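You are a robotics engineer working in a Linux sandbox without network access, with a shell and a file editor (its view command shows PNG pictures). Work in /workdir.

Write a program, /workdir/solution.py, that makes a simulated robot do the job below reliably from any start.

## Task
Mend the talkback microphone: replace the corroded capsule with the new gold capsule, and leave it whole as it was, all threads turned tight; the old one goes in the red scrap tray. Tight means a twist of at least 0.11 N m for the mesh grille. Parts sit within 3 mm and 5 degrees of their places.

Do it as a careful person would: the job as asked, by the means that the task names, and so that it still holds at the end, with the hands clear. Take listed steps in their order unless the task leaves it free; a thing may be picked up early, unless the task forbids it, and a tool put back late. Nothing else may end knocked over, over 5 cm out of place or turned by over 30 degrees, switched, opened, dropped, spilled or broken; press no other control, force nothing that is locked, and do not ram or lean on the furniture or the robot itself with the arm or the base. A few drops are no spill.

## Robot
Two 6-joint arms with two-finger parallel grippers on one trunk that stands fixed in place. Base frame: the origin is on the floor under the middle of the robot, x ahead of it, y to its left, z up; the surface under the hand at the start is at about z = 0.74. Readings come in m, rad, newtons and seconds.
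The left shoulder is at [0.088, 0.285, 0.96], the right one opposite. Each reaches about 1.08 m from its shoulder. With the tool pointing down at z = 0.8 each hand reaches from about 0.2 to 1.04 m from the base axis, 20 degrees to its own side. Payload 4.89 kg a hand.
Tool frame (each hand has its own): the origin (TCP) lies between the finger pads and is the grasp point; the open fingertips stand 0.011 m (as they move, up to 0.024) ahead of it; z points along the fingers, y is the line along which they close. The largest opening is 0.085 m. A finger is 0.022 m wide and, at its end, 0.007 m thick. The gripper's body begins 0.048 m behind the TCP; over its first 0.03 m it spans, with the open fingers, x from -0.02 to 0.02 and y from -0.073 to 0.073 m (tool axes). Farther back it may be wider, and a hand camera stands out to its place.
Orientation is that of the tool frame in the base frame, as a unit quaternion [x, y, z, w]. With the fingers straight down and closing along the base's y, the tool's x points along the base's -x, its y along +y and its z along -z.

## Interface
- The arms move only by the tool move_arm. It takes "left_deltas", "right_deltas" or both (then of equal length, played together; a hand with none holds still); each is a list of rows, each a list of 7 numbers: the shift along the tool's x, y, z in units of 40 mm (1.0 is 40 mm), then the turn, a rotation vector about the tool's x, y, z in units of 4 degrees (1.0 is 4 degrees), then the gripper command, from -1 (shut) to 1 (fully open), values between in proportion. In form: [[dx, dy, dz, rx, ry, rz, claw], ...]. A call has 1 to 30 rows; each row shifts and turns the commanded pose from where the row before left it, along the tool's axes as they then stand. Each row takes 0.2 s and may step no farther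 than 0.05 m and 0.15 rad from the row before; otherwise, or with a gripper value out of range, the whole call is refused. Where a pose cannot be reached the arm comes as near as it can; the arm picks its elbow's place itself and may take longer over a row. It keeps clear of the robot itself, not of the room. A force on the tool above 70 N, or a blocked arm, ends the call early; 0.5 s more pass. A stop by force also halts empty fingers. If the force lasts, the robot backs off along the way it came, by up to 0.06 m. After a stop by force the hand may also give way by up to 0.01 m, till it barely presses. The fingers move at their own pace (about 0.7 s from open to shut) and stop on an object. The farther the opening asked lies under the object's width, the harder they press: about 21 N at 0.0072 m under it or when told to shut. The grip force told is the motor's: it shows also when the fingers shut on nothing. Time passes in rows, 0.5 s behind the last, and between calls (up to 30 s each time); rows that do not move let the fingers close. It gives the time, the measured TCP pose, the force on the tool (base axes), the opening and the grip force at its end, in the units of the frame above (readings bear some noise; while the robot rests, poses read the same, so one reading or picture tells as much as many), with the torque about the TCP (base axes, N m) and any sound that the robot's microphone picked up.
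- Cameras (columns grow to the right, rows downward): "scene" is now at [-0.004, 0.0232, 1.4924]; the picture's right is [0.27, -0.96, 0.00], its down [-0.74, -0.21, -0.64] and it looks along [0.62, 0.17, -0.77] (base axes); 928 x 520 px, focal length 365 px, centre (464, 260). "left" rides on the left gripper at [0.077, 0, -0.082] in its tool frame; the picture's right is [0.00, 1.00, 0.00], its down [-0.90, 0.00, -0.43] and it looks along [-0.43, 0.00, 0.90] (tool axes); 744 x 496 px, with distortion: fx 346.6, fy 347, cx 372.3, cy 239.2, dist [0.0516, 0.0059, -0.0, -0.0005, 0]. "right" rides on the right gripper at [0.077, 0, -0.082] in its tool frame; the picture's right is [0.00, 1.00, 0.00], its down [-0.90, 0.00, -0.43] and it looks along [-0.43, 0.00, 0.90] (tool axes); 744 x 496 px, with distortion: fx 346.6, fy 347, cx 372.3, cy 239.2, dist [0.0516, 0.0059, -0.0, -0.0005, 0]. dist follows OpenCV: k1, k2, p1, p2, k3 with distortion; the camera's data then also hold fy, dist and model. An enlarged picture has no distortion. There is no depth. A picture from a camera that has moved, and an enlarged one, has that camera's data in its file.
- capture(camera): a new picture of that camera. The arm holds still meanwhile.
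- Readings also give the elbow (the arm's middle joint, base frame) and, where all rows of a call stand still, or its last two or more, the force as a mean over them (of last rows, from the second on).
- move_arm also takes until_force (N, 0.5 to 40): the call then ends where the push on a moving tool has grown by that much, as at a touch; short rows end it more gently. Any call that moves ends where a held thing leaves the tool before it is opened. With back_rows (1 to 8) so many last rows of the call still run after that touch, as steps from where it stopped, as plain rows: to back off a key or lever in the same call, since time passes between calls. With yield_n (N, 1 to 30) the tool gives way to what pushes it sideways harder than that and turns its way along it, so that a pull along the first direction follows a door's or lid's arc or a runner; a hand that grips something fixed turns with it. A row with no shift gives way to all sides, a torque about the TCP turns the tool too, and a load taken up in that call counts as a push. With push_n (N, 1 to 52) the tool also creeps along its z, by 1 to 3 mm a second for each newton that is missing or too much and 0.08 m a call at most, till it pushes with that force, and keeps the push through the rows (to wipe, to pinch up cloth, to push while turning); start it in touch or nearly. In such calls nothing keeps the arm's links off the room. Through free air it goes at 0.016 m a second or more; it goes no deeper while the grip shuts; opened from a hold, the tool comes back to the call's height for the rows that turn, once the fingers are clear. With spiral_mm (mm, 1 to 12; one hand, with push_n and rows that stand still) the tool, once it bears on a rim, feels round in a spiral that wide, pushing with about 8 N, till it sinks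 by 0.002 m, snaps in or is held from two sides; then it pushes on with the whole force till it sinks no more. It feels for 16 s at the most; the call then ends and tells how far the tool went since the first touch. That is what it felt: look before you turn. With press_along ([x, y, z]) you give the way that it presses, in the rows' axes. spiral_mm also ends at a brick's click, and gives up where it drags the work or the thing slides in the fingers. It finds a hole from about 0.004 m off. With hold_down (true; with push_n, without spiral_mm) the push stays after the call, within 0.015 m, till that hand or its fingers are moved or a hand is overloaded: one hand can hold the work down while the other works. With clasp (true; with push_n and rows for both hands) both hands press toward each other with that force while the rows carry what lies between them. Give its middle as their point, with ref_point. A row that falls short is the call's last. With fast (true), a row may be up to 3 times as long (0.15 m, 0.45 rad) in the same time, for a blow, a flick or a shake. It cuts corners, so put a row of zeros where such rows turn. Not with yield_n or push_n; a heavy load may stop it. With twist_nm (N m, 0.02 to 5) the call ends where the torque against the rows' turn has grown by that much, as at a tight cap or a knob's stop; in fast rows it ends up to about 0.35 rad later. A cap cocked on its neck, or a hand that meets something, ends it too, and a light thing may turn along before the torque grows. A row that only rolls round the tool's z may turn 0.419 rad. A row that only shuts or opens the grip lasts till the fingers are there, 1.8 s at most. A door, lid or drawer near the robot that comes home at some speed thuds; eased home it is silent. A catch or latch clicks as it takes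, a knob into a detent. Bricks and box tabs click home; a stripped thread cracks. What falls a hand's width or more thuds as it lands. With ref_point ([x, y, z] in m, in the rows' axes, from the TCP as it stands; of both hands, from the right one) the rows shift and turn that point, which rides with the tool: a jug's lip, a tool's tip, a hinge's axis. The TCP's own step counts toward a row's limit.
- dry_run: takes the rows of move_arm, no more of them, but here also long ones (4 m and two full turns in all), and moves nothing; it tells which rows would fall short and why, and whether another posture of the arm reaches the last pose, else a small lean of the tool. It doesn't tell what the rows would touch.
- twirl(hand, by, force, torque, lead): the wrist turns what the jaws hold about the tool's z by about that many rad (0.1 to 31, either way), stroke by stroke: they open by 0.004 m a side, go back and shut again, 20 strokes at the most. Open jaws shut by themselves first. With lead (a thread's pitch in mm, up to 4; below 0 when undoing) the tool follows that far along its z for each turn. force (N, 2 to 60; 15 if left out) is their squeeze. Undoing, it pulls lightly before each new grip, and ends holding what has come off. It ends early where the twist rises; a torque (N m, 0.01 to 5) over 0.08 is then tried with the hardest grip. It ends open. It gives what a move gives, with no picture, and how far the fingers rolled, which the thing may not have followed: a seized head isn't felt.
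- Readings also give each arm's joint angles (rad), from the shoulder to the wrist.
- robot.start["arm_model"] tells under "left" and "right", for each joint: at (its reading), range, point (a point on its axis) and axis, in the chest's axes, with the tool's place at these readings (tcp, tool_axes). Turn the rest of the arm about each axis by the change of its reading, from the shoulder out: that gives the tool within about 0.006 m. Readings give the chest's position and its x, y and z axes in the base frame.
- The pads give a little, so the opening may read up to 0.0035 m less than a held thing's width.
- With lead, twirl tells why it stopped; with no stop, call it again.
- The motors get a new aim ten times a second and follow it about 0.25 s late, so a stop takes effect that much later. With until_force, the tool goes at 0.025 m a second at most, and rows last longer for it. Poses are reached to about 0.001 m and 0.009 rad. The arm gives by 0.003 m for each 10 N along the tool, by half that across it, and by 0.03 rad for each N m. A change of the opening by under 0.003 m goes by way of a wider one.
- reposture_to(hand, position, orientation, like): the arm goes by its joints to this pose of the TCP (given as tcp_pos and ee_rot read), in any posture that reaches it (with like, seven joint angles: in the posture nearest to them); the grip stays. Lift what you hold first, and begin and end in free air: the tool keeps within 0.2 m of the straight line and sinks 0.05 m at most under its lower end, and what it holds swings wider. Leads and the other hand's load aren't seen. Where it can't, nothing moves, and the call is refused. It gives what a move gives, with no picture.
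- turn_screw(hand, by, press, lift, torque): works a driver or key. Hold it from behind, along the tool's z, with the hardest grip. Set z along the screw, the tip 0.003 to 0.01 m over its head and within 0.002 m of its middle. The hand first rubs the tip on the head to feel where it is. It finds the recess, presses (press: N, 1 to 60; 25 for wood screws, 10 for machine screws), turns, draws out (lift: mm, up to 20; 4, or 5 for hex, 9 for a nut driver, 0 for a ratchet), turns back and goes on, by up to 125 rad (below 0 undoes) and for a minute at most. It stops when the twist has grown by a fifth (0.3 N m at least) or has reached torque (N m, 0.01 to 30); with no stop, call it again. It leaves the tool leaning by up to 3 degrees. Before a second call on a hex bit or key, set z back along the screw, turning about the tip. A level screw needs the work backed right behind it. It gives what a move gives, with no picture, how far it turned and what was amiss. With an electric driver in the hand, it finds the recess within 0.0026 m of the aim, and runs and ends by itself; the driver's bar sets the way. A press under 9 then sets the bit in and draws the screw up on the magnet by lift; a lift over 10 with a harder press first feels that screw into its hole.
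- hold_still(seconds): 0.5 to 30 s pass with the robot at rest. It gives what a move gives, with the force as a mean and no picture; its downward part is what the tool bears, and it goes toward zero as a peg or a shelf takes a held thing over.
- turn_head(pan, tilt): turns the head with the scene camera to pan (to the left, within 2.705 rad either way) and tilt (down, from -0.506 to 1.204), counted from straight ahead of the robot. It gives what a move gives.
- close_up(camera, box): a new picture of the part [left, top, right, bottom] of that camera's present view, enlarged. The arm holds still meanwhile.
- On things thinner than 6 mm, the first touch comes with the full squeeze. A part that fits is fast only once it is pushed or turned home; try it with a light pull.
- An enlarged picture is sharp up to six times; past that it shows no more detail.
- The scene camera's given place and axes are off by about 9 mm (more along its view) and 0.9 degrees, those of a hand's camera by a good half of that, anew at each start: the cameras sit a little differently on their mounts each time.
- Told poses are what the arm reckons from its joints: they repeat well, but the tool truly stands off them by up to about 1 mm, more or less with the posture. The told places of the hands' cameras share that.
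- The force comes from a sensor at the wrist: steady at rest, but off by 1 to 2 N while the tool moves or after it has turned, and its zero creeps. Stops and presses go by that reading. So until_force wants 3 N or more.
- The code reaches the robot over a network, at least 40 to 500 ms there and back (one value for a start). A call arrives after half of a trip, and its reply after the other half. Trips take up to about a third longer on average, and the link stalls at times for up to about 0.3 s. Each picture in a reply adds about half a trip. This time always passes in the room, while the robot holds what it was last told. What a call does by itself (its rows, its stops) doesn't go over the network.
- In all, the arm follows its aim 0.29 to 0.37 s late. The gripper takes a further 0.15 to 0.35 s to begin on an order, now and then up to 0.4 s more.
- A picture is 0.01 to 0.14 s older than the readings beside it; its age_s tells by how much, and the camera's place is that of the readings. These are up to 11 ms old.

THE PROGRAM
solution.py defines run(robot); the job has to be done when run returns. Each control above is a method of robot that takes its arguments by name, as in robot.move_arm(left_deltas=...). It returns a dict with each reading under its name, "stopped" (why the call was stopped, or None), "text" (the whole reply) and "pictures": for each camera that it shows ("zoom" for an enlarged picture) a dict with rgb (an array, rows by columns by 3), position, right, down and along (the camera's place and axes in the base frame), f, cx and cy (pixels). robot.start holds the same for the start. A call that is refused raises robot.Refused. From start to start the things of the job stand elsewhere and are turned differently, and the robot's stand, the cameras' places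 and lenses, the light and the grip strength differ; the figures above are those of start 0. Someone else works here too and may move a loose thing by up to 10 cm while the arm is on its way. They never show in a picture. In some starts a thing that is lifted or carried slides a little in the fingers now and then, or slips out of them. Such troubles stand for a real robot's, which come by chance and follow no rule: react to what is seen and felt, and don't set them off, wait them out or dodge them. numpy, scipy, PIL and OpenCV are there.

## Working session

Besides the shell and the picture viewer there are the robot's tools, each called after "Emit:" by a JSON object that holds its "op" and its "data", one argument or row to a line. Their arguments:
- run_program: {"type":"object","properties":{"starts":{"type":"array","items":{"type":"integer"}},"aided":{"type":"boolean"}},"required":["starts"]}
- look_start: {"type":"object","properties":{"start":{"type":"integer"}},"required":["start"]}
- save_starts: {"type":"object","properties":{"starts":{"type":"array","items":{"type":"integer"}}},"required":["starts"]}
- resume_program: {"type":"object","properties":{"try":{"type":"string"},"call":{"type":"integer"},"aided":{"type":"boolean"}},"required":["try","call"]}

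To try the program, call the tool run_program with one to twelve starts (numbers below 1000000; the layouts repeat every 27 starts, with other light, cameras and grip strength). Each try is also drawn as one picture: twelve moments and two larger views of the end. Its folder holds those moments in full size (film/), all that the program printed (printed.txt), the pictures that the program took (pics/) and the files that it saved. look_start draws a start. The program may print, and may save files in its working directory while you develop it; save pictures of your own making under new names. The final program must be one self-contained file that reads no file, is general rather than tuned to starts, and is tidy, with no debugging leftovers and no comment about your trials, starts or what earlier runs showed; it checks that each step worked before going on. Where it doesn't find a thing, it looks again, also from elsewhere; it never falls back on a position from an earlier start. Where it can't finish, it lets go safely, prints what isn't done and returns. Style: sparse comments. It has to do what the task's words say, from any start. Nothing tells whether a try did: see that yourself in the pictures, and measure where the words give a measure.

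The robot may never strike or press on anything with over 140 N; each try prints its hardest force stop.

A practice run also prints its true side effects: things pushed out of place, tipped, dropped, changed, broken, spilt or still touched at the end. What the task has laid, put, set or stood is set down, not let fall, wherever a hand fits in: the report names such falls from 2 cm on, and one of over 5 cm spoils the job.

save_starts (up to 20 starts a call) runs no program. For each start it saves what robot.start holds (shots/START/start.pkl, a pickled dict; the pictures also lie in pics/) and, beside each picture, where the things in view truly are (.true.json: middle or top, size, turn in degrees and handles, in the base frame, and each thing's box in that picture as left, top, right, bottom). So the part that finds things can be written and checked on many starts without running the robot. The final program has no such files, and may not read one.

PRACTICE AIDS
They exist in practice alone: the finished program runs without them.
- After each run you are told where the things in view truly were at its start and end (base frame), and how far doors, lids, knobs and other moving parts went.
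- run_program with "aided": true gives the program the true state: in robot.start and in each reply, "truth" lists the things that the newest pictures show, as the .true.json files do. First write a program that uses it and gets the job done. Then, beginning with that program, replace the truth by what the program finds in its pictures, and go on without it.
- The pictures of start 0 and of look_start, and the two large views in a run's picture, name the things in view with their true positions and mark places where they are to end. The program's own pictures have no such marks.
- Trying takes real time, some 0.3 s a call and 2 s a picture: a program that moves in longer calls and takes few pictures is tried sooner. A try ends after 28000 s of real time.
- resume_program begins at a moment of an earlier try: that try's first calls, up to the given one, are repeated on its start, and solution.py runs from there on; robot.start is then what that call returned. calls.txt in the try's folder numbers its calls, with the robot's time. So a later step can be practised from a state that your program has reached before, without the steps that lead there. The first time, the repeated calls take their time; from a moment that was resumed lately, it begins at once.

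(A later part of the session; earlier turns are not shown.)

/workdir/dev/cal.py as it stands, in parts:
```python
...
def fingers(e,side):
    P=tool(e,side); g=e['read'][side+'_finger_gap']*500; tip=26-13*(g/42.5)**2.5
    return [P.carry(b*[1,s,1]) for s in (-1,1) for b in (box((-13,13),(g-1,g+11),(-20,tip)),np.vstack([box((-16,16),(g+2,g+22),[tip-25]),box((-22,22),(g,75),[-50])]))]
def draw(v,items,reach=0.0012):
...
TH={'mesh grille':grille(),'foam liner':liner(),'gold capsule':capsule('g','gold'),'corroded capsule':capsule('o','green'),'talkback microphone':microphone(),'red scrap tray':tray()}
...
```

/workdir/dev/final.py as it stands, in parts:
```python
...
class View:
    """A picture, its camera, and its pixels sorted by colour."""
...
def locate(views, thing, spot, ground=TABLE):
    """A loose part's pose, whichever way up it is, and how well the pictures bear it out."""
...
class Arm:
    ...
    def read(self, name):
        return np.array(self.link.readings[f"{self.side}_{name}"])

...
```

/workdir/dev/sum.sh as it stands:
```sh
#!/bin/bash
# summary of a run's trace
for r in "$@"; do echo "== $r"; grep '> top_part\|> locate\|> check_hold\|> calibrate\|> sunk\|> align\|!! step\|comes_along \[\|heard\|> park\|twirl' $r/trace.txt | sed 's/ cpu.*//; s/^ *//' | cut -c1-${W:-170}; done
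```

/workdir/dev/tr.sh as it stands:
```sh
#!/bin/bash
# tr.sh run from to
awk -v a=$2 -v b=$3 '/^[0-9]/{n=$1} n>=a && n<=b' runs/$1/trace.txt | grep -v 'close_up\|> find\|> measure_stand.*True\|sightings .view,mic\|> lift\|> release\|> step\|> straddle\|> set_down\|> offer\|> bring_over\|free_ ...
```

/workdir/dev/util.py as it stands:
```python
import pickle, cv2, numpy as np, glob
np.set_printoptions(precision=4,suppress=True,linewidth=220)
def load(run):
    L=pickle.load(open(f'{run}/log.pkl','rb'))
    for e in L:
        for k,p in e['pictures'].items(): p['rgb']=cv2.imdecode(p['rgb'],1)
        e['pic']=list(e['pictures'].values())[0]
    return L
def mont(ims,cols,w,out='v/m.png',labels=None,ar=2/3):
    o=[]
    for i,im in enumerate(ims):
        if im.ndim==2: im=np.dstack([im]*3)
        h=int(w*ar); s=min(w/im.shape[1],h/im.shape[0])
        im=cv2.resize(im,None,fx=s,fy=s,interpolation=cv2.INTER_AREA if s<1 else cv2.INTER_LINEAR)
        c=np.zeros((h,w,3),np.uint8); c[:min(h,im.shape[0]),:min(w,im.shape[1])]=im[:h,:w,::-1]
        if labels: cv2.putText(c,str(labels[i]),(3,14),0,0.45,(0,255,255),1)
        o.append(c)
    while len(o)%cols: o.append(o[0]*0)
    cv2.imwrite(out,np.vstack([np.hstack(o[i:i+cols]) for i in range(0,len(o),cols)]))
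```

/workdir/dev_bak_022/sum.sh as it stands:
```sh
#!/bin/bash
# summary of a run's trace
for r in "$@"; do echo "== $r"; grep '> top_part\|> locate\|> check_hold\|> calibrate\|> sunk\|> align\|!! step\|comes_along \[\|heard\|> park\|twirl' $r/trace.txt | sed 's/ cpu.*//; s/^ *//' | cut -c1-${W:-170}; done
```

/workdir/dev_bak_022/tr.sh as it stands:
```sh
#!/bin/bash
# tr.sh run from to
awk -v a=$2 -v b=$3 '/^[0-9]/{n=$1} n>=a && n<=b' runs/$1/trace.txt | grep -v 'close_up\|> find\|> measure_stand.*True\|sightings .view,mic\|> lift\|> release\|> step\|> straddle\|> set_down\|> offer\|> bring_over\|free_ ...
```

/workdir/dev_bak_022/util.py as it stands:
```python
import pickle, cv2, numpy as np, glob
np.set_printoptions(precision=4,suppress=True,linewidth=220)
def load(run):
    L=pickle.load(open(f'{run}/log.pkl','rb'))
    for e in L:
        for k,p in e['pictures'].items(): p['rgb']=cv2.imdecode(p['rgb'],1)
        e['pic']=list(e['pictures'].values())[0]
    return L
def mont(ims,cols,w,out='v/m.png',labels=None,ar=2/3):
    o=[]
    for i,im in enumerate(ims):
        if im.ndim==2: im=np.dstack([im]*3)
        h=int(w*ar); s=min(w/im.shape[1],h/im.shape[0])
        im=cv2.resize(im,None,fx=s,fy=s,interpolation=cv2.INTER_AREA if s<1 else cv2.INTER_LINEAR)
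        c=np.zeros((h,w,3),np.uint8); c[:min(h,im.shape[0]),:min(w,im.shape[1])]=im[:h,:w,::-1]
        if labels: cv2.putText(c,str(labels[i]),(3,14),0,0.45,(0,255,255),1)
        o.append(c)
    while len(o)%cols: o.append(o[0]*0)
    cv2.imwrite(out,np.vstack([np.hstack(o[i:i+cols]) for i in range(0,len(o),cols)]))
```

Emit:
{"op": "run_program", "data": {
  "starts": [8,16,18,21,4,24,26,1],
  "aided": true
}}

```text
start 8: the program ran to its end; ended at 698 s after 288 calls; force stops 0; side effects: none; picture: runs/023_start8/film.png
truly, at the start (base frame, m): talkback microphone middle [0.699, 0.155, 0.774], turned -135.0 degrees; gold capsule middle [0.604, -0.013, 0.757], turned -106.0 degrees; mesh grille middle [0.699, 0.155, 0.828], turned -135.0 degrees; red scrap tray top [0.824, 0.052, 0.744], turned -157.0 degrees; capsule holder middle [0.562, 0.039, 0.748], turned -135.0 degrees; microphone leaflet middle [0.863, -0.217, 0.873], turned -140.0 degrees
truly, at the end (base frame, m): talkback microphone middle [0.698, 0.155, 0.774], turned -137.0 degrees; foam liner middle [0.697, 0.155, 0.825], turned -135.0 degrees; gold capsule middle [0.698, 0.155, 0.817], turned -129.0 degrees; mesh grille middle [0.698, 0.155, 0.828], turned -132.0 degrees; corroded capsule middle [0.824, 0.052, 0.761], turned -135.0 degrees; red scrap tray top [0.824, 0.052, 0.744], turned -157.0 degrees
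DROP mesh grille [0.6499 0.3094 0.8949] 40
Setback: the mesh grille is not in the fingers.
DROP foam liner [0.6987 0.1548 0.8823] 64
Setback: the foam liner is not in the fingers.
DROP corroded capsule [0.8254 0.0535 0.881 ] 96
Setback: the corroded capsule is not in the fingers.
Setback: the gold capsule is not in the fingers.
DROP gold capsule [0.6984 0.1558 0.8894] 198
Setback: the gold capsule is not in the fingers.
The microphone is mended.

start 16: the program ran to its end; ended at 655 s after 284 calls; force stops 0; side effects: tm worn was dropped, not set down; picture: runs/023_start16/film.png
truly, at the start (base frame, m): talkback microphone middle [0.651, 0.166, 0.774], turned 178.0 degrees; gold capsule middle [0.546, -0.116, 0.757], turned 92.0 degrees; mesh grille middle [0.651, 0.166, 0.828], turned 178.0 degrees; red scrap tray top [0.792, 0.015, 0.744], turned -90.0 degrees; capsule holder middle [0.598, 0.004, 0.748], turned -135.0 degrees; microphone leaflet middle [0.916, -0.239, 0.873], turned -135.0 degrees; red scrap tray middle [0.792, 0.015, 0.752], turned -90.0 degrees
truly, at the end (base frame, m): talkback microphone middle [0.651, 0.166, 0.774], turned 178.0 degrees; foam liner middle [0.651, 0.167, 0.825], turned 173.0 degrees; gold capsule middle [0.651, 0.166, 0.817], turned -69.0 degrees; mesh grille middle [0.651, 0.166, 0.828], turned -179.0 degrees; corroded capsule middle [0.767, 0.013, 0.756], turned -31.0 degrees; red scrap tray top [0.792, 0.014, 0.744], turned -90.0 degrees
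DROP mesh grille [0.7002 0.3196 0.8353] 43
Setback: the mesh grille is not in the fingers.
DROP foam liner [0.4999 0.1103 0.8818] 67
Setback: the foam liner is not in the fingers.
DROP corroded capsule [0.7916 0.0146 0.8804] 91
Setback: the corroded capsule is not in the fingers.
Setback: the fingers do not get round the corroded capsule.
Setback: the fingers do not get round the corroded capsule.
DROP gold capsule [0.6519 0.166  0.8892] 155
Setback: the gold capsule is not in the fingers.
The microphone is mended.

start 18: the program ran to its end; ended at 1571 s after 697 calls; force stops 0; side effects: none; picture: runs/023_start18/film.png
truly, at the start (base frame, m): talkback microphone middle [0.804, 0.115, 0.774], turned -119.0 degrees; gold capsule middle [0.733, -0.186, 0.757], turned 89.0 degrees; mesh grille middle [0.804, 0.115, 0.828], turned -119.0 degrees; red scrap tray top [0.922, 0.03, 0.744], turned 128.0 degrees; capsule holder middle [0.704, -0.032, 0.748], turned -135.0 degrees; microphone leaflet middle [0.958, -0.255, 0.873], turned -145.0 degrees
truly, at the end (base frame, m): talkback microphone middle [0.804, 0.115, 0.774], turned -119.0 degrees; foam liner middle [0.689, 0.106, 0.757], turned -117.0 degrees; gold capsule middle [0.733, -0.186, 0.757], turned 89.0 degrees; mesh grille middle [0.679, 0.219, 0.77], turned -110.0 degrees; corroded capsule middle [0.798, 0.281, 0.756], turned -100.0 degrees; red scrap tray top [0.767, 0.277, 0.744], turned 80.0 degrees
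DROP corroded capsule [0.9215 0.0306 0.8062] 76
Setback: the corroded capsule is not in the fingers.
Setback: the hand has no clear way.
While freeing the hand: the place for the corroded capsule is not free.
While freeing the hand: the place for the corroded capsule is not free.
While freeing the hand: the place for the corroded capsule is not free.
Setback: the scrap tray does not stay in place.
Setback: the corroded capsule is not in the fingers.
Setback: the scrap tray is not to be found.
Setback: the scrap tray is not to be found.
Setback: the corroded capsule is not in the fingers.
Setback: the scrap tray does not stay in place.
Setback: the scrap tray does not stay in place.
Setback: the scrap tray does not stay in place.
Setback: the scrap tray does not stay in place.
Setback: the fingers do not get round the corroded capsule.
Setback: the scrap tray does not stay in place.
Setback: the scrap tray does not stay in place.
Not done: corroded capsule into the scrap tray; gold capsule snapped in; foam liner put back; mesh grille screwed back on tight; last check.

start 21: the program ran to its end; ended at 544 s after 246 calls; force stops 0; side effects: none; picture: runs/023_start21/film.png
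truly, at the start (base frame, m): talkback microphone middle [0.705, 0.076, 0.774], turned -160.0 degrees; gold capsule middle [0.747, -0.13, 0.757], turned 146.0 degrees; mesh grille middle [0.705, 0.076, 0.828], turned -160.0 degrees; red scrap tray top [0.847, -0.065, 0.744], turned -137.0 degrees; capsule holder middle [0.598, -0.067, 0.748], turned -135.0 degrees; red scrap tray middle [0.847, -0.065, 0.752], turned -137.0 degrees; folded teal t-shirt middle [0.979, 0.098, 0.771], turned -134.0 degrees
truly, at the end (base frame, m): talkback microphone middle [0.705, 0.076, 0.774], turned -160.0 degrees; mesh grille middle [0.705, 0.076, 0.828], turned -4.0 degrees; corroded capsule middle [0.849, -0.065, 0.761], turned -175.0 degrees; red scrap tray top [0.847, -0.065, 0.744], turned -137.0 degrees
DROP mesh grille [0.7046 0.0759 0.8843] 38
Setback: the mesh grille is not in the fingers.
DROP foam liner [0.7793 0.2201 0.8816] 69
Setback: the foam liner is not in the fingers.
DROP gold capsule [ 0.7472 -0.1293  0.8901] 120
Setback: the gold capsule is not in the fingers.
The microphone is mended.

start 4: the program ran to its end; ended at 619 s after 286 calls; force stops 0; side effects: none; picture: runs/023_start4/film.png
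truly, at the start (base frame, m): talkback microphone middle [0.673, 0.173, 0.774], turned -138.0 degrees; gold capsule middle [0.58, -0.097, 0.757], turned -107.0 degrees; mesh grille middle [0.673, 0.173, 0.828], turned -138.0 degrees; red scrap tray top [0.797, 0.042, 0.744], turned -132.0 degrees; microphone leaflet middle [0.867, -0.147, 0.873], turned -137.0 degrees; capsule holder middle [0.562, 0.11, 0.748], turned -135.0 degrees; red scrap tray middle [0.797, 0.042, 0.752], turned -132.0 degrees
truly, at the end (base frame, m): talkback microphone middle [0.672, 0.174, 0.774], turned -138.0 degrees; gold capsule middle [0.672, 0.174, 0.817], turned -31.0 degrees; mesh grille middle [0.672, 0.174, 0.828], turned -161.0 degrees; corroded capsule middle [0.798, 0.041, 0.761], turned -129.0 degrees; red scrap tray top [0.797, 0.042, 0.744], turned -132.0 degrees
DROP mesh grille [0.5609 0.2903 0.8949] 43
Setback: the mesh grille is not in the fingers.
DROP foam liner [0.6729 0.1737 0.882 ] 65
Setback: the foam liner is not in the fingers.
DROP corroded capsule [0.6725 0.1737 0.8807] 95
Setback: the corroded capsule is not in the fingers.
DROP gold capsule [0.6733 0.1732 0.8895] 142
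Setback: the gold capsule is not in the fingers.
The microphone is mended.

start 24: the program ran to its end; ended at 707 s after 323 calls; force stops 0; side effects: none; picture: runs/023_start24/film.png
truly, at the start (base frame, m): talkback microphone middle [0.611, 0.169, 0.774], turned -133.0 degrees; gold capsule middle [0.54, -0.02, 0.757], turned 34.0 degrees; mesh grille middle [0.611, 0.169, 0.828], turned -133.0 degrees; red scrap tray top [0.724, 0.044, 0.744], turned -144.0 degrees; microphone leaflet middle [0.824, -0.174, 0.873], turned -138.0 degrees; capsule holder middle [0.527, 0.074, 0.748], turned -135.0 degrees; red scrap tray middle [0.724, 0.044, 0.752], turned -144.0 degrees
truly, at the end (base frame, m): talkback microphone middle [0.61, 0.17, 0.774], turned -132.0 degrees; mesh grille middle [0.61, 0.17, 0.828], turned -165.0 degrees; corroded capsule middle [0.725, 0.043, 0.761], turned -97.0 degrees; red scrap tray top [0.725, 0.044, 0.744], turned -144.0 degrees
DROP mesh grille [0.6898 0.3102 0.8949] 41
Setback: the mesh grille is not in the fingers.
DROP foam liner [0.4496 0.1901 0.8821] 64
Setback: the foam liner is not in the fingers.
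DROP corroded capsule [0.7239 0.045  0.8803] 88
Setback: the corroded capsule is not in the fingers.
Setback: the mesh grille could not be stood up.
The microphone is mended.

start 26: the program ran to its end; ended at 998 s after 462 calls; force stops 0; side effects: none; picture: runs/023_start26/film.png
truly, at the start (base frame, m): talkback microphone middle [0.693, 0.229, 0.774], turned -123.0 degrees; gold capsule middle [0.734, 0.109, 0.757], turned -140.0 degrees; mesh grille middle [0.693, 0.229, 0.828], turned -123.0 degrees; red scrap tray top [0.774, 0.002, 0.744], turned -152.0 degrees; microphone leaflet middle [0.89, -0.258, 0.873], turned -139.0 degrees; capsule holder middle [0.598, 0.004, 0.748], turned -135.0 degrees; red scrap tray middle [0.774, 0.002, 0.752], turned -152.0 degrees
truly, at the end (base frame, m): talkback microphone middle [0.693, 0.229, 0.774], turned -123.0 degrees; foam liner middle [0.693, 0.229, 0.825], turned -123.0 degrees; gold capsule middle [0.734, 0.109, 0.757], turned -140.0 degrees; mesh grille middle [0.92, -0.079, 0.762], turned -56.0 degrees; red scrap tray top [0.774, 0.002, 0.744], turned -152.0 degrees
DROP mesh grille [0.7999 0.3505 0.894 ] 41
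Setback: the mesh grille is not in the fingers.
Setback: the mesh grille is not to be found.
Setback: the mesh grille is not to be found.
Setback: the mesh grille is not to be found.
Setback: the mesh grille is not to be found.
Setback: the mesh grille is not to be found.
Setback: the mesh grille is not to be found.
Setback: the mesh grille is not to be found.
Not done: corroded capsule into the scrap tray; gold capsule snapped in; foam liner put back; mesh grille screwed back on tight; last check.

start 1: the program ran to its end; ended at 1194 s after 498 calls; force stops 0; side effects: tm grille on the floor; picture: runs/023_start1/film.png
truly, at the start (base frame, m): talkback microphone middle [0.714, 0.061, 0.774], turned -153.0 degrees; gold capsule middle [0.915, -0.073, 0.757], turned 16.0 degrees; mesh grille middle [0.714, 0.061, 0.828], turned -153.0 degrees; red scrap tray top [0.749, -0.167, 0.744], turned -122.0 degrees; capsule holder middle [0.633, -0.103, 0.748], turned -135.0 degrees; red scrap tray middle [0.749, -0.167, 0.752], turned -122.0 degrees; microphone leaflet middle [0.929, -0.356, 0.873], turned -134.0 degrees
truly, at the end (base frame, m): talkback microphone middle [0.714, 0.061, 0.774], turned -153.0 degrees; foam liner middle [0.714, 0.061, 0.825], turned -153.0 degrees; gold capsule middle [0.915, -0.073, 0.757], turned 16.0 degrees; mesh grille middle [0.756, 0.228, 0.022], turned -137.0 degrees; red scrap tray top [0.749, -0.167, 0.744], turned -122.0 degrees
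DROP mesh grille [0.779  0.211  0.8952] 40
Setback: the mesh grille is not in the fingers.
Setback: the mesh grille is not to be found.
Setback: the mesh grille is not to be found.
Setback: the mesh grille is not to be found.
Setback: the mesh grille is not to be found.
Setback: the mesh grille is not to be found.
Setback: the mesh grille is not to be found.
Setback: the mesh grille is not to be found.
Not done: corroded capsule into the scrap tray; gold capsule snapped in; foam liner put back; mesh grille screwed back on tight; last check.
```

```bash
cd /workdir && W=210 dev/tr.sh 023_start18 76 104; echo; W=200 dev/tr.sh 023_start16 100 135 | grep -v move_arm
```

```text
76 scrap/bring_over move_arm 180.0 left [0.9175, 0.0314, 0.8288] q6 0.063 F [-0.1, -0.2, -0.3] Tz 0.01 gap 0.0236 40.7  
 T corroded capsule [0.922, 0.031, 0.805] -119.0 0 [0.788, 0.823]
DROP corroded capsule [0.9215 0.0306 0.8062]
77 scrap/bring_over move_arm 181.7 left [0.9175, 0.0315, 0.829] q6 0.063 F [0.05, 0.04, -0.12] Tz 0.01 gap 0.0604 0.0  
 T corroded capsule [0.943, 0.056, 0.756] 24.0 90 [0.741, 0.77]
 T red scrap tray [0.922, 0.033, 0.752] 128.0 0 [0.74, 0.764]
78 scrap/bring_over move_arm 183.6 left [0.9175, 0.0314, 0.829] q6 0.063 F [0.1, -0.03, -0.04] Tz 0.0 gap 0.0 31.4  
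 !! bring_over the corroded capsule is not in the fingers
 !! scrap the corroded capsule is not in the fingers
 !! step the corroded capsule is not in the fingers
79 free_hand move_arm 185.1 left [0.9174, 0.0326, 0.8293] q6 0.063 F [0.25, -0.19, -0.01] Tz 0.0 gap 0.0122 0.0  
80 free_hand move_arm 187.4 left [0.9172, 0.0321, 0.9002] q6 0.063 F [0.5, 0.1, -0.3] Tz -0.03 gap 0.0122 0.0  
 > free_hand [] -> None 
 > recover [] -> None 
81 top_part/find/measure_stand move_arm 190.3 left [0.8038, 0.1159, 0.9097] q6 -0.002 F [0.6, 0.5, 0.6] Tz 0.01 gap 0.0851 0.0  
83 top_part move_arm 192.0 left [0.8039, 0.1158, 0.9098] q6 0.0 F [0.5, 0.4, 0.5] Tz 0.01 gap 0.0851 0.0  
 > top_part [] -> None 
85 find/measure_part move_arm 196.8 left [0.9029, 0.0358, 0.8692] q6 -1.0 F [-0.9, -0.1, -0.1] Tz -0.01 gap 0.0851 0.0  
 > sightings [view,corroded capsule,[0.9215 0.0305 0.7611],0.0500,[microphone,scrap tray,mesh grille,foam liner,gold capsule]] -> [[0.9417 0.0592 0.7611]] 
87 find/measure_part move_arm 201.5 left [0.9234, 0.0643, 0.8692] q6 0.396 F [0.8, 0.3, 0.3] Tz 0.0 gap 0.0851 0.1  
 > sightings [view,corroded capsule,[0.9417 0.0592 0.7611],0.0500,[microphone,scrap tray,mesh grille,foam liner,gold capsule]] -> [[0.9413 0.0593 0.7611]] 
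 > locate [corroded capsule,[0.9417 0.0592 0.7606]] -> [P([0.9431 0.0565 0.7573],89.6),0.5878]  ERR corroded capsule [0.1 0.5 1.3] tilt 89.6/90
 > measure_part [,corroded capsule,[0.9215 0.0305 0.74  ]] -> True 
89 top_part/find/measure_stand move_arm 206.9 left [0.8037, 0.1158, 0.9096] q6 -0.003 F [0.4, 0.6, 0.3] Tz 0.0 gap 0.0851 0.0  
91 top_part move_arm 208.6 left [0.8038, 0.1157, 0.9096] q6 -0.003 F [0.4, 0.6, 0.3] Tz 0.0 gap 0.0851 0.0  
 > top_part [] -> None 
93 scrap/find/measure_stand move_arm 211.2 left [0.8976, 0.0378, 0.9074] q6 -0.002 F [0.2, 0.1, 0.2] Tz 0.0 gap 0.0851 0.1  
 > sightings [view,scrap tray,[0.9216 0.0307 0.74  ],0.0500] -> [[0.9237 0.03   0.7521]] 
95 scrap/find/measure_part move_arm 215.1 left [0.9248, 0.0613, 0.8691] q6 -0.998 F [-0.9, -0.2, 0.2] Tz 0.0 gap 0.0851 0.0  
 > sightings [view,corroded capsule,[0.9431 0.0565 0.7611],0.0500,[microphone,scrap tray,mesh grille,foam liner,gold capsule]] -> [[0.942  0.0588 0.7611]] 
97 scrap/find/measure_part move_arm 219.7 left [0.9235, 0.064, 0.8694] q6 0.4 F [0.8, 0.1, 0.4] Tz -0.01 gap 0.0851 0.0  
 > sightings [view,corroded capsule,[0.942  0.0588 0.7611],0.0500,[microphone,scrap tray,mesh grille,foam liner,gold capsule]] -> [[0.9415 0.0595 0.7611]] 
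 > locate [corroded capsule,[0.9414 0.0594 0.7619]] -> [P([0.943  0.0566 0.7572],89.8),0.6082]  ERR corroded capsule [0.  0.6 1.2] tilt 89.8/90
 > measure_part [,corroded capsule,[0.9431 0.0565 0.74  ]] -> True 
 > plan [,left,corroded capsule,[0.921  0.0334 0.744 ]] -> Plan(2.39,left,P([0.9386 0.0668 0.7754],160.0),roll -2.18,[0.921  0.0334 0.744 ]) 
 > plan [,right,corroded capsule,[0.921  0.0334 0.744 ]] -> Plan(9.40,right,P([0.9375 0.0542 0.7746],150.0),roll -0.05,[0.921  0.0334 0.744 ]) 
99 scrap/straddle move_arm 228.0 left [0.9387, 0.0673, 0.8148] q6 2.176 F [3.1, 1.6, 1.1] Tz -0.1 gap 0.0445 0.2  
101 scrap/straddle move_arm 231.3 left [0.9385, 0.0671, 0.7759] q6 2.176 F [0.0, 0.1, 0.1] Tz 0.01 gap 0.0445 0.2 {'until_force': 7} 
 > align [] -> None  miss [-0.3105  0.3003  0.4642]
102 scrap move_arm 237.2 left [0.9381, 0.0677, 0.7769] q6 2.175 F [0.1, -0.2, 0.7] Tz -0.03 gap 0.0262 40.9 {'yield_n': 1} 
 T corroded capsule [0.941, 0.056, 0.756] 23.0 90 [0.742, 0.77]
 T red scrap tray [0.909, 0.042, 0.752] 113.0 0 [0.74, 0.764]
103 scrap/lift move_arm 238.9 left [0.9382, 0.0677, 0.7884] q6 2.175 F [0.1, -0.1, -0.9] Tz -0.03 gap 0.0262 40.4  
 T corroded capsule [0.941, 0.056, 0.767] 23.0 90 [0.753, 0.781]
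 T red scrap tray [0.909, 0.042, 0.763] 113.0 1 [0.749, 0.776]
104 scrap/bring_over move_arm 240.2 left [0.9381, 0.0675, 0.8179] q6 2.175 F [0.2, -0.3, -1.2] Tz -0.03 gap 0.0262 41.0  
 T corroded capsule [0.941, 0.056, 0.797] 23.0 90 [0.783, 0.811]
 T red scrap tray [0.909, 0.041, 0.792] 113.0 1 [0.779, 0.805]

 > sightings [view,corroded capsule,[0.7917 0.0148 0.7611],0.0500,[microphone,scrap tray,mesh grille,foam liner,gold capsule]] -> [[0.7643 0.0094 0.7611]] 
 > sightings [view,corroded capsule,[0.7643 0.0094 0.7611],0.0500,[microphone,scrap tray,mesh grille,foam liner,gold capsule]] -> [[0.7644 0.0113 0.7611]] 
 > locate [corroded capsule,[0.764  0.0108 0.7633]] -> [P([0.7669 0.0133 0.757 ],91.1),0.7351]  ERR corroded capsule [-0.1  0.3  1. ] tilt 91.1/90
 > measure_part [,corroded capsule,[0.7917 0.0148 0.74  ]] -> True 
 > top_part [] -> None 
 > sightings [view,scrap tray,[0.7922 0.0142 0.74  ],0.0500] -> [[0.7939 0.0115 0.7521]] 
 > sightings [view,corroded capsule,[0.7669 0.0133 0.7611],0.0500,[microphone,scrap tray,mesh grille,foam liner,gold capsule]] -> [[0.7641 0.0095 0.7611]] 
 > sightings [view,corroded capsule,[0.7641 0.0095 0.7611],0.0500,[microphone,scrap tray,mesh grille,foam liner,gold capsule]] -> [[0.7642 0.0113 0.7611]] 
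 > locate [corroded capsule,[0.7635 0.011  0.764 ]] -> [P([0.7667 0.0135 0.7574],90.1),0.6743]  ERR corroded capsule [-0.3  0.5  1.4] tilt 90.1/90
 > measure_part [,corroded capsule,[0.7669 0.0133 0.74  ]] -> True 
 > plan [,left,corroded capsule,[0.7827 0.0036 0.744 ]] -> Plan(2.63,left,P([0.7667 0.0135 0.7764],180.0),roll 0.19,[0.7827 0.0036 0.744 ]) 
 > plan [,right,corroded capsule,[0.7827 0.0036 0.744 ]] -> Plan(4.70,right,P([0.7667 0.0135 0.7764],180.0),roll 0.94,[0.7827 0.0036 0.744 ]) 
 !! straddle the fingers do not get round the corroded capsule
 !! scrap the fingers do not get round the corroded capsule
 !! step the fingers do not get round the corroded capsule
 > free_hand [] -> None 
 > recover [] -> None 
 > top_part [] -> None 
 > sightings [view,scrap tray,[0.7827 0.0036 0.74  ],0.0500] -> [[0.7984 0.0143 0.7521]] 
 > sightings [view,corroded capsule,[0.7666 0.0134 0.7611],0.0500,[microphone,scrap tray,mesh grille,foam liner,gold capsule]] -> [[0.7638 0.0096 0.7611]] 
 > sightings [view,corroded capsule,[0.7638 0.0096 0.7611],0.0500,[microphone,scrap tray,mesh grille,foam liner,gold capsule]] -> [[0.7647 0.0112 0.7611]] 
 > locate [corroded capsule,[0.7635 0.0109 0.7644]] -> [P([0.7667 0.0134 0.7574],90.2),0.6724]  ERR corroded capsule [-0.3  0.4  1.4] tilt 90.2/90
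 > measure_part [,corroded capsule,[0.7666 0.0134 0.74  ]] -> True 
 > plan [,left,corroded capsule,[0.7921 0.0135 0.744 ]] -> Plan(3.01,left,P([0.7631 0.0075 0.7764],180.0),roll -1.39,[0.7921 0.0135 0.744 ]) 
 > plan [,right,corroded capsule,[0.7921 0.0135 0.744 ]] -> Plan(4.99,right,P([0.7631 0.0075 0.7764],180.0),roll -0.64,[0.7921 0.0135 0.744 ]) 
 !! straddle the fingers do not get round the corroded capsule
 !! scrap the fingers do not get round the corroded capsule
 !! step the fingers do not get round the corroded capsule
 > free_hand [] -> None 
 > recover [] -> None 
 > top_part [] -> None 
```

```bash
cd /workdir && W=230 dev/sum.sh runs/023_start24 | grep -v "align\|top_part"; grep "> plan.*grille" runs/023_start24/trace.txt | cut -c1-200;  W=260 dev/tr.sh 023_start26 41 105 | grep -v move_arm | head -50
```

```text
== runs/023_start24
> calibrate [,microphone,[0.618  0.1639 0.74  ]] -> True  mount [-0.4667  1.0025  1.0267  3.7203  7.2431  3.8344] ERR microphone [-0.8 -0.1 17. ] tilt 0.0/0
> comes_along [] -> True 
42 put_aside move_arm 106.6 left [0.6903, 0.3101, 0.9082] q6 0.105 F [0.26, 0.32, 1.75] Tz -0.04 gap 0.0599 0.1  ['heard: thud']
!! step the mesh grille is not in the fingers
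> locate [mesh grille,[0.656  0.3216 0.7664]] -> [P([0.6537 0.3221 0.7631],94.4),0.5134]  ERR mesh grille [0.7 0.1 1.1] tilt 94.4/90
65 park move_arm 142.6 left [0.4496, 0.1901, 0.8973] q6 0.023 F [-0.32, 0.48, -1.07] Tz 0.0 gap 0.0599 0.1  ['heard: thud']
!! step the foam liner is not in the fingers
> locate [foam liner,[0.4499 0.1908 0.7621]] -> [P([0.45   0.1907 0.7574],0.8),0.9662]  ERR foam liner [-1.  -0.3  0.4] tilt 0.8/0
85 scrap move_arm 171.7 left [0.61, 0.1699, 0.8385] q6 -0.264 F [0.5, 0.1, 0.8] Tz -0.01 gap 0.0237 31.3 {'yield_n': 1} ['heard: pop']
89 scrap/bring_over move_arm 178.7 left [0.7241, 0.0451, 0.9005] q6 0.14 F [0.26, 0.34, 0.25] Tz -0.01 gap 0.0603 0.0  ['heard: thud']
!! step the corroded capsule is not in the fingers
> locate [corroded capsule,[0.7235 0.045  0.7718]] -> [P([0.7234 0.0446 0.762 ],1.0),0.8365]  ERR corroded capsule [-0.6 -0.4  1. ] tilt 1.0/0
> locate [corroded capsule,[0.7232 0.0452 0.7726]] -> [P([0.7234 0.0447 0.762 ],0.9),0.8319]  ERR corroded capsule [-0.6 -0.3  1. ] tilt 0.9/0
> check_hold [] -> None  hold [-0.4354  0.0003 18.7437] ERR corroded capsule [-0.2  0.7  1. ] tilt 0.1/1
> locate [corroded capsule,[0.7248 0.0439 0.7729]] -> [P([0.725  0.0434 0.7619],0.9),0.8247]  ERR corroded capsule [-0.   0.4  0.9] tilt 0.9/0
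> locate [gold capsule,[ 0.5403 -0.0203  0.7661]] -> [P([ 0.5402 -0.0199  0.7578],0.5),0.8997]  ERR gold capsule [0.2 0.1 0.8] tilt 0.5/0
> check_hold [] -> None  hold [-0.2827 -0.0003 19.5174] ERR gold capsule [-0.3  0.6  1.4] tilt 0.1/0
147 snap_in move_arm 267.1 left [0.6099, 0.1697, 0.8378] q6 -0.072 F [-1.09, 1.15, 3.99] Tz 0.02 gap 0.0241 31.3 {'push_n': 10, 'press_along': [-0.009, -0.001, 1.0], 'spiral_mm': 4} ['the left tool went since the first touch: [0.0
> sunk [,0.8000] -> True  foot 0.8013
> locate [foam liner,[0.4499 0.1905 0.763 ]] -> [P([0.4501 0.1906 0.7573],0.8),0.9630]  ERR foam liner [-0.9 -0.4  0.3] tilt 0.8/0
> check_hold [] -> None  hold [-0.2535 -0.0042 13.0838] ERR foam liner [-0.7  0.2  0.7] tilt 0.4/0
> sunk [,0.8080] -> True  foot 0.8086
> locate [mesh grille,[0.6556 0.3212 0.7659]] -> [P([0.6581 0.3201 0.7625],90.1),0.4955]  ERR mesh grille [ 5.1 -1.9  0.5] tilt 90.1/90
> check_hold [] -> None  hold [ 2.1315 -0.     14.608 ] ERR mesh grille [-0.8  0.1  5.6] tilt 0.3/179
> check_hold [] -> None  hold [ 2.1315 -0.     14.608 ] ERR mesh grille [-1.4  0.3  5.7] tilt 0.3/179
> check_hold [] -> None  hold [ 2.1315 -0.     14.608 ] ERR mesh grille [-1.5  0.4  5.7] tilt 0.2/180
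> park [,mesh grille] -> None 
> locate [mesh grille,[0.671  0.3197 0.8012]] -> [P([0.6721 0.3202 0.773 ],176.7),0.7030]  ERR mesh grille [1.1 0.2 3. ] tilt 176.7/180
> check_hold [] -> None  hold [-2.4514  0.0862 12.2811] ERR mesh grille [-0.8  0.2  0.2] tilt 94.9/93
> park [,mesh grille] -> None 
> locate [mesh grille,[0.6748 0.3204 0.768 ]] -> [P([0.6772 0.3201 0.7625],91.5),0.4837]  ERR mesh grille [ 5.2 -0.9  0.5] tilt 91.5/90
> check_hold [] -> None  hold [ 2.4243  0.     14.9118] ERR mesh grille [-1.1  0.2  5.4] tilt 0.4/178
> check_hold [] -> None  hold [ 2.4243  0.     14.9118] ERR mesh grille [-0.9  0.2  4.6] tilt 0.4/178
> check_hold [] -> None  hold [ 2.4243  0.     14.9118] ERR mesh grille [-1.1  0.2  4.6] tilt 0.4/178
> park [,mesh grille] -> None 
> locate [mesh grille,[0.6712 0.3201 0.8032]] -> [P([0.673  0.3201 0.7728],175.4),0.7056]  ERR mesh grille [1.  0.1 2.8] tilt 175.4/180
> check_hold [] -> None  hold [-1.7257  0.0234 12.0432] ERR mesh grille [-0.7  0.7 -0.6] tilt 94.8/95
> park [,mesh grille] -> None 
!! step the mesh grille could not be stood up
> locate [mesh grille,[0.6766 0.3213 0.7661]] -> [P([0.6745 0.3225 0.7647],99.9),0.4922]  ERR mesh grille [0.5 0.5 2.7] tilt 99.9/90
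> check_hold [] -> None  hold [ 1.5248 -0.0035 12.1557] ERR mesh grille [ 1.7 -0.1  1.9] tilt 5.3/10
> check_hold [] -> None  hold [ 2.4693 -0.008  11.5152] ERR mesh grille [ 1.8 -0.1  3.3] tilt 1.5/6
> check_hold [] -> None  hold [ 2.465  -0.0549 14.5296] ERR mesh grille [-0.6 -0.2  1.2] tilt 2.9/4
> park [,mesh grille] -> None 
> locate [mesh grille,[0.5484 0.3198 0.7865]] -> [P([0.5475 0.3195 0.7693],0.2),0.9289]  ERR mesh grille [-0.5 -0.5 -0.7] tilt 0.2/0
> check_hold [] -> None  hold [ 0.7653  0.0011 14.5042] ERR mesh grille [-0.   0.5  0.5] tilt 0.4/1
> sunk [,0.8010] -> True  foot 0.8015
> sunk [,0.8010] -> True  foot 0.8015
304 tighten twirl 656.6 left [0.6104, 0.1698, 0.8452] q6 -2.62 F [-0.37, 0.64, 0.7] Tz -0.06 gap 0.064 0.1 {'by': 22, 'force': 25, 'lead': 1.0, 'torque': 0.17} ['fingers rolled: 18.326', 'strokes: 7']
305 tighten twirl 679.6 left [0.6103, 0.1697, 0.8455] q6 0.051 F [-0.55, 0.25, -0.78] Tz 0.0 gap 0.064 0.1 {'by': 22, 'force': 25, 'lead': 1.0, 'torque': 0.17} ['fingers rolled: 0.332', 'strokes: 2', 'stopped: the twist at the wri
> locate [corroded capsule,[0.7245 0.0439 0.7732]] -> [P([0.7247 0.0433 0.7618],0.9),0.8328]  ERR corroded capsule [-0.3  0.3  0.8] tilt 0.9/0
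           > plan [,left,mesh grille,[0.67 0.32 0.74],60,True] -> Plan(2.84,left,P([0.6704 0.3159 0.7702],130.0),roll 0.19,[0.67 0.32 0.74])  cpu0.1
           > plan [,right,mesh grille,[0.45 0.19 0.74],60,True] -> Plan(13.53,right,P([0.6568 0.3163 0.7738],160.0),roll 2.63,[0.45 0.19 0.74])  cpu0.0
           > plan [,left,mesh grille,[0.67 0.32 0.74],60,True] -> Plan(12.30,left,P([0.678  0.315  0.7784],140.0),roll -2.63,[0.67 0.32 0.74])  cpu1.5
           > plan [,right,mesh grille,[0.45 0.19 0.74],60,True] -> Plan(14.77,right,P([0.6765 0.312  0.7769],130.0),roll 1.65,[0.45 0.19 0.74])  cpu0.5
           > plan [,left,mesh grille,[0.67 0.32 0.74],60,True] -> Plan(2.88,left,P([0.6899 0.3174 0.7701],130.0),roll 0.13,[0.67 0.32 0.74])  cpu0.1
           > plan [,right,mesh grille,[0.45 0.19 0.74],60,True] -> Plan(13.68,right,P([0.6764 0.316  0.7738],160.0),roll -0.66,[0.45 0.19 0.74])  cpu0.1
           > plan [,left,mesh grille,[0.67 0.32 0.74],60,True] -> Plan(12.31,left,P([0.6791 0.3149 0.7782],140.0),roll -2.63,[0.67 0.32 0.74])  cpu1.5
           > plan [,right,mesh grille,[0.45 0.19 0.74],60,True] -> Plan(14.64,right,P([0.6775 0.3119 0.7767],130.0),roll -1.49,[0.45 0.19 0.74])  cpu0.5
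           > plan [,left,mesh grille,[0.55 0.32 0.74],60,True] -> Plan(3.40,left,P([0.6633 0.3248 0.7732],140.0),roll 0.28,[0.55 0.32 0.74])  cpu0.0
           > plan [,right,mesh grille,[0.45 0.19 0.74],60,True] -> Plan(5.33,right,P([0.6619 0.3251 0.7717],130.0),roll -2.21,[0.45 0.19 0.74])  cpu0.1
         > plan [,left,mesh grille,[0.6099 0.1696 0.86  ],0] -> Plan(0.00,left,P([0.5475 0.3195 0.7851],180.0),roll 0.0,[0.6099 0.1696 0.86  ])  cpu0.0
 T mesh grille [0.8, 0.35, 0.894] -114.0 0 [0.863, 0.924]
DROP mesh grille [0.7999 0.3505 0.894 ]
 T mesh grille [0.798, 0.137, 0.766] -68.0 97 [0.732, 0.8]
 T mesh grille [0.893, -0.036, 0.762] 123.0 90 [0.736, 0.788]
 !! put_aside the mesh grille is not in the fingers
 !! step the mesh grille is not in the fingers
 T mesh grille [0.92, -0.079, 0.762] -56.0 90 [0.732, 0.792]
 > free_hand [] -> None 
 > recover [] -> None 
 T foam liner [0.693, 0.229, 0.825] -123.0 0 [0.808, 0.842]
 > top_part [] -> foam liner 
 > sightings [view,mesh grille,[0.7999 0.3504 0.7984],0.0500,[microphone,scrap tray,foam liner,gold capsule]] -> [] 
 > measure_part [,mesh grille,[0.7999 0.3504 0.74  ]] -> False 
53 find capture {'camera': 'left'} 
 > sightings [view,mesh grille,[0.7999 0.3504 0.74  ],0.2500,[microphone,scrap tray,foam liner,gold capsule]] -> [[0.611  0.4041 0.7984],[0.8687 0.2483 0.7984],[0.9192 0.2998 0.7984]] 
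 > sightings [view,mesh grille,[0.611  0.4041 0.7984],0.0500,[microphone,scrap tray,foam liner,gold capsule]] -> [[0.5812 0.4342 0.7984]] 
 > sightings [view,mesh grille,[0.5812 0.4342 0.7984],0.0500,[microphone,scrap tray,foam liner,gold capsule]] -> [[0.5695 0.4235 0.7984],[0.6095 0.4589 0.7984]] 
 > locate [mesh grille,[0.5832 0.4312 0.7517]] -> [P([0.5825 0.4288 0.7605],91.9),0.2325]  ERR mesh grille [-337.5  507.8   -1.5] tilt 91.9/90
 > measure_part [,mesh grille,[0.611  0.4041 0.7984]] -> False 
 > sightings [view,mesh grille,[0.8687 0.2483 0.7984],0.0500,[microphone,scrap tray,foam liner,gold capsule]] -> [[0.8744 0.228  0.7984]] 
 > sightings [view,mesh grille,[0.8744 0.228  0.7984],0.0500,[microphone,scrap tray,foam liner,gold capsule]] -> [[0.8724 0.2191 0.7984]] 
 > locate [mesh grille,[0.8782 0.2205 0.7811]] -> [P([0.8741 0.227  0.7726],178.6),0.1367]  ERR mesh grille [-45.9 306.   10.6] tilt 178.6/90
 > measure_part [,mesh grille,[0.8687 0.2483 0.7984]] -> False 
63 find capture {'camera': 'left'} 
 > sightings [view,mesh grille,[0.7999 0.3504 0.74  ],0.2500,[microphone,scrap tray,foam liner,gold capsule]] -> [[0.9253 0.2732 0.7984],[0.6476 0.4155 0.7984],[0.5974 0.36   0.7984]] 
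 > sightings [view,mesh grille,[0.9253 0.2732 0.7984],0.0500,[microphone,scrap tray,foam liner,gold capsule]] -> [[0.9336 0.2846 0.7984]] 
 > sightings [view,mesh grille,[0.9336 0.2846 0.7984],0.0500,[microphone,scrap tray,foam liner,gold capsule]] -> [[0.9272 0.2719 0.7984]] 
 > locate [mesh grille,[0.9429 0.2755 0.7657]] -> [P([0.942  0.2691 0.7632],95.3),0.2000]  ERR mesh grille [ 22.  348.1   1.2] tilt 95.3/90
 > measure_part [,mesh grille,[0.9253 0.2732 0.7984]] -> False 
 > sightings [view,mesh grille,[0.6476 0.4155 0.7984],0.0500,[microphone,scrap tray,foam liner,gold capsule]] -> [[0.6144 0.4472 0.7984]] 
 > sightings [view,mesh grille,[0.6144 0.4472 0.7984],0.0500,[microphone,scrap tray,foam liner,gold capsule]] -> [[0.6015 0.4519 0.7984],[0.5751 0.4295 0.7984]] 
 > locate [mesh grille,[0.6078 0.4495 0.8   ]] -> [P([0.6051 0.4508 0.7716],139.9),0.2505]  ERR mesh grille [-314.9  529.8    9.6] tilt 139.9/90
 > measure_part [,mesh grille,[0.6476 0.4155 0.7984]] -> False 
74 find capture {'camera': 'scene'} 
 > sightings [view,mesh grille,[0.7999 0.3504 0.74  ],0.5000,[microphone,scrap tray,foam liner,gold capsule]] -> [[ 0.546  -0.0165  0.7984],[1.1766 0.4061 0.7984],[1.0808 0.4224 0.7984]] 
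 > sightings [view,mesh grille,[ 0.546  -0.0165  0.7984],0.0500,[microphone,scrap tray,foam liner,gold capsule]] -> [[0.5836 0.0093 0.7984]] 
 > sightings [view,mesh grille,[0.5836 0.0093 0.7984],0.0500,[microphone,scrap tray,foam liner,gold capsule]] -> [[0.5827 0.0054 0.7984]] 
 > locate [mesh grille,[0.5878 0.0053 0.7828]] -> [P([0.596  0.0097 0.7612],91.5),0.2805]  ERR mesh grille [-324.    88.7   -0.8] tilt 91.5/90
 > measure_part [,mesh grille,[ 0.546  -0.0165  0.7984]] -> False 
80 find turn_head {'pan': 0.594, 'tilt': 0.834} 
81 find capture {'camera': 'scene'} 
 > sightings [view,mesh grille,[0.7999 0.3504 0.74  ],0.5000,[microphone,scrap tray,foam liner,gold capsule]] -> [[ 0.5631 -0.013   0.7984],[0.8249 0.1841 0.7984],[0.9929 0.6838 0.7984]] 
 > sightings [view,mesh grille,[ 0.5631 -0.013   0.7984],0.0500,[microphone,scrap tray,foam liner,gold capsule]] -> [[0.5899 0.0128 0.7984]] 
 > sightings [view,mesh grille,[0.5899 0.0128 0.7984],0.0500,[microphone,scrap tray,foam liner,gold capsule]] -> [[0.5838 0.0049 0.7984]] 
 > locate [mesh grille,[0.5971 0.0032 0.7581]] -> [P([0.5965 0.005  0.7726],151.0),0.2832]  ERR mesh grille [-323.5   84.    10.6] tilt 151.0/90
 > measure_part [,mesh grille,[ 0.5631 -0.013   0.7984]] -> False 
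 > sightings [view,mesh grille,[0.8249 0.1841 0.7984],0.0500,[microphone,scrap tray,foam liner,gold capsule]] -> [[0.8607 0.2125 0.7984]] 
 > sightings [view,mesh grille,[0.8607 0.2125 0.7984],0.0500,[microphone,scrap tray,foam liner,gold capsule]] -> [[0.871  0.2174 0.7984]] 
 > locate [mesh grille,[0.8588 0.215  0.8168]] -> [P([0.8557 0.2137 0.7725],166.3),0.2077]  ERR mesh grille [-64.3 292.7  10.5] tilt 166.3/90
 > measure_part [,mesh grille,[0.8249 0.1841 0.7984]] -> False 
```

```bash
cd /workdir && cat > dev/t_lying.py <<'E'
exec(open('dev/cal.py').read())
import re,os
def collect(pats):
    S=[]
    for r in sorted(sum((glob.glob(a) for a in pats),[])):
        if not os.path.exists(r+'/trace.txt'): continue
        tr=open(r+'/trace.txt').read(); hits=[]
        for m in re.finditer(r'> locate \[([a-z ]+),\[([^\]]*)\].*ERR [a-z ]+ \[([^\]]*)\] tilt [\d.]+/(\d+)',tr):
            err=np.linalg.norm(np.array(m[3].split(),float))
            ns=re.findall(r'\n(\d+) \S*measure_part close_up',tr[:m.start()])[-2:]
            if (int(m[4])>20 and err<30) : hits.append((m[1],np.array(m[2].split(),float),[int(n) for n in ns]))
        if not hits: continue
        L={e['n']:e for e in load(r)}; mounts={}
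        for m in re.finditer(r'mount \[([^\]]*)\]',tr):
            mounts[re.findall(r'calibrate move_arm \S+ (\w+)',tr[:m.start()])[-1]]=np.array(m[1].split(),float)/1000
        for name,spot,ns in hits[:6]:
            es=[L[n] for n in ns]; side=es[0]['kw']['camera']
            S.append((r[5:]+':'+str(ns[0]),name,spot,[(e['pic'],mounts[side],fingers(e,side)) for e in es],es[-1]['truth'][name]))
    return S
if len(sys.argv)>1:
    S=collect(sys.argv[1:]); pickle.dump(S,open('/tmp/lying.pkl','wb'))
S=pickle.load(open('/tmp/lying.pkl','rb'))
if __name__=='__main__' and len(sys.argv)>1:
    from collections import Counter; print(Counter(s[1] for s in S))
    G=[s for s in S if s[1]=='mesh grille']
    ims=[];lab=[]
    for n,name,spot,vs,T in G:
        views=[View(*v) for v in vs]; p,s=locate(views,TH[name],spot)
        for v in views: ims.append(draw(v,[(TH[name],p)])); lab.append(f'{n} {s:.2f}')
    mont(ims,4,420,labels=lab)
E
python3 dev/t_lying.py 'runs/01[4-9]*' 'runs/02*'
```

```text
Counter({'gold capsule': 18, 'corroded capsule': 16, 'mesh grille': 10, 'foam liner': 1})
```

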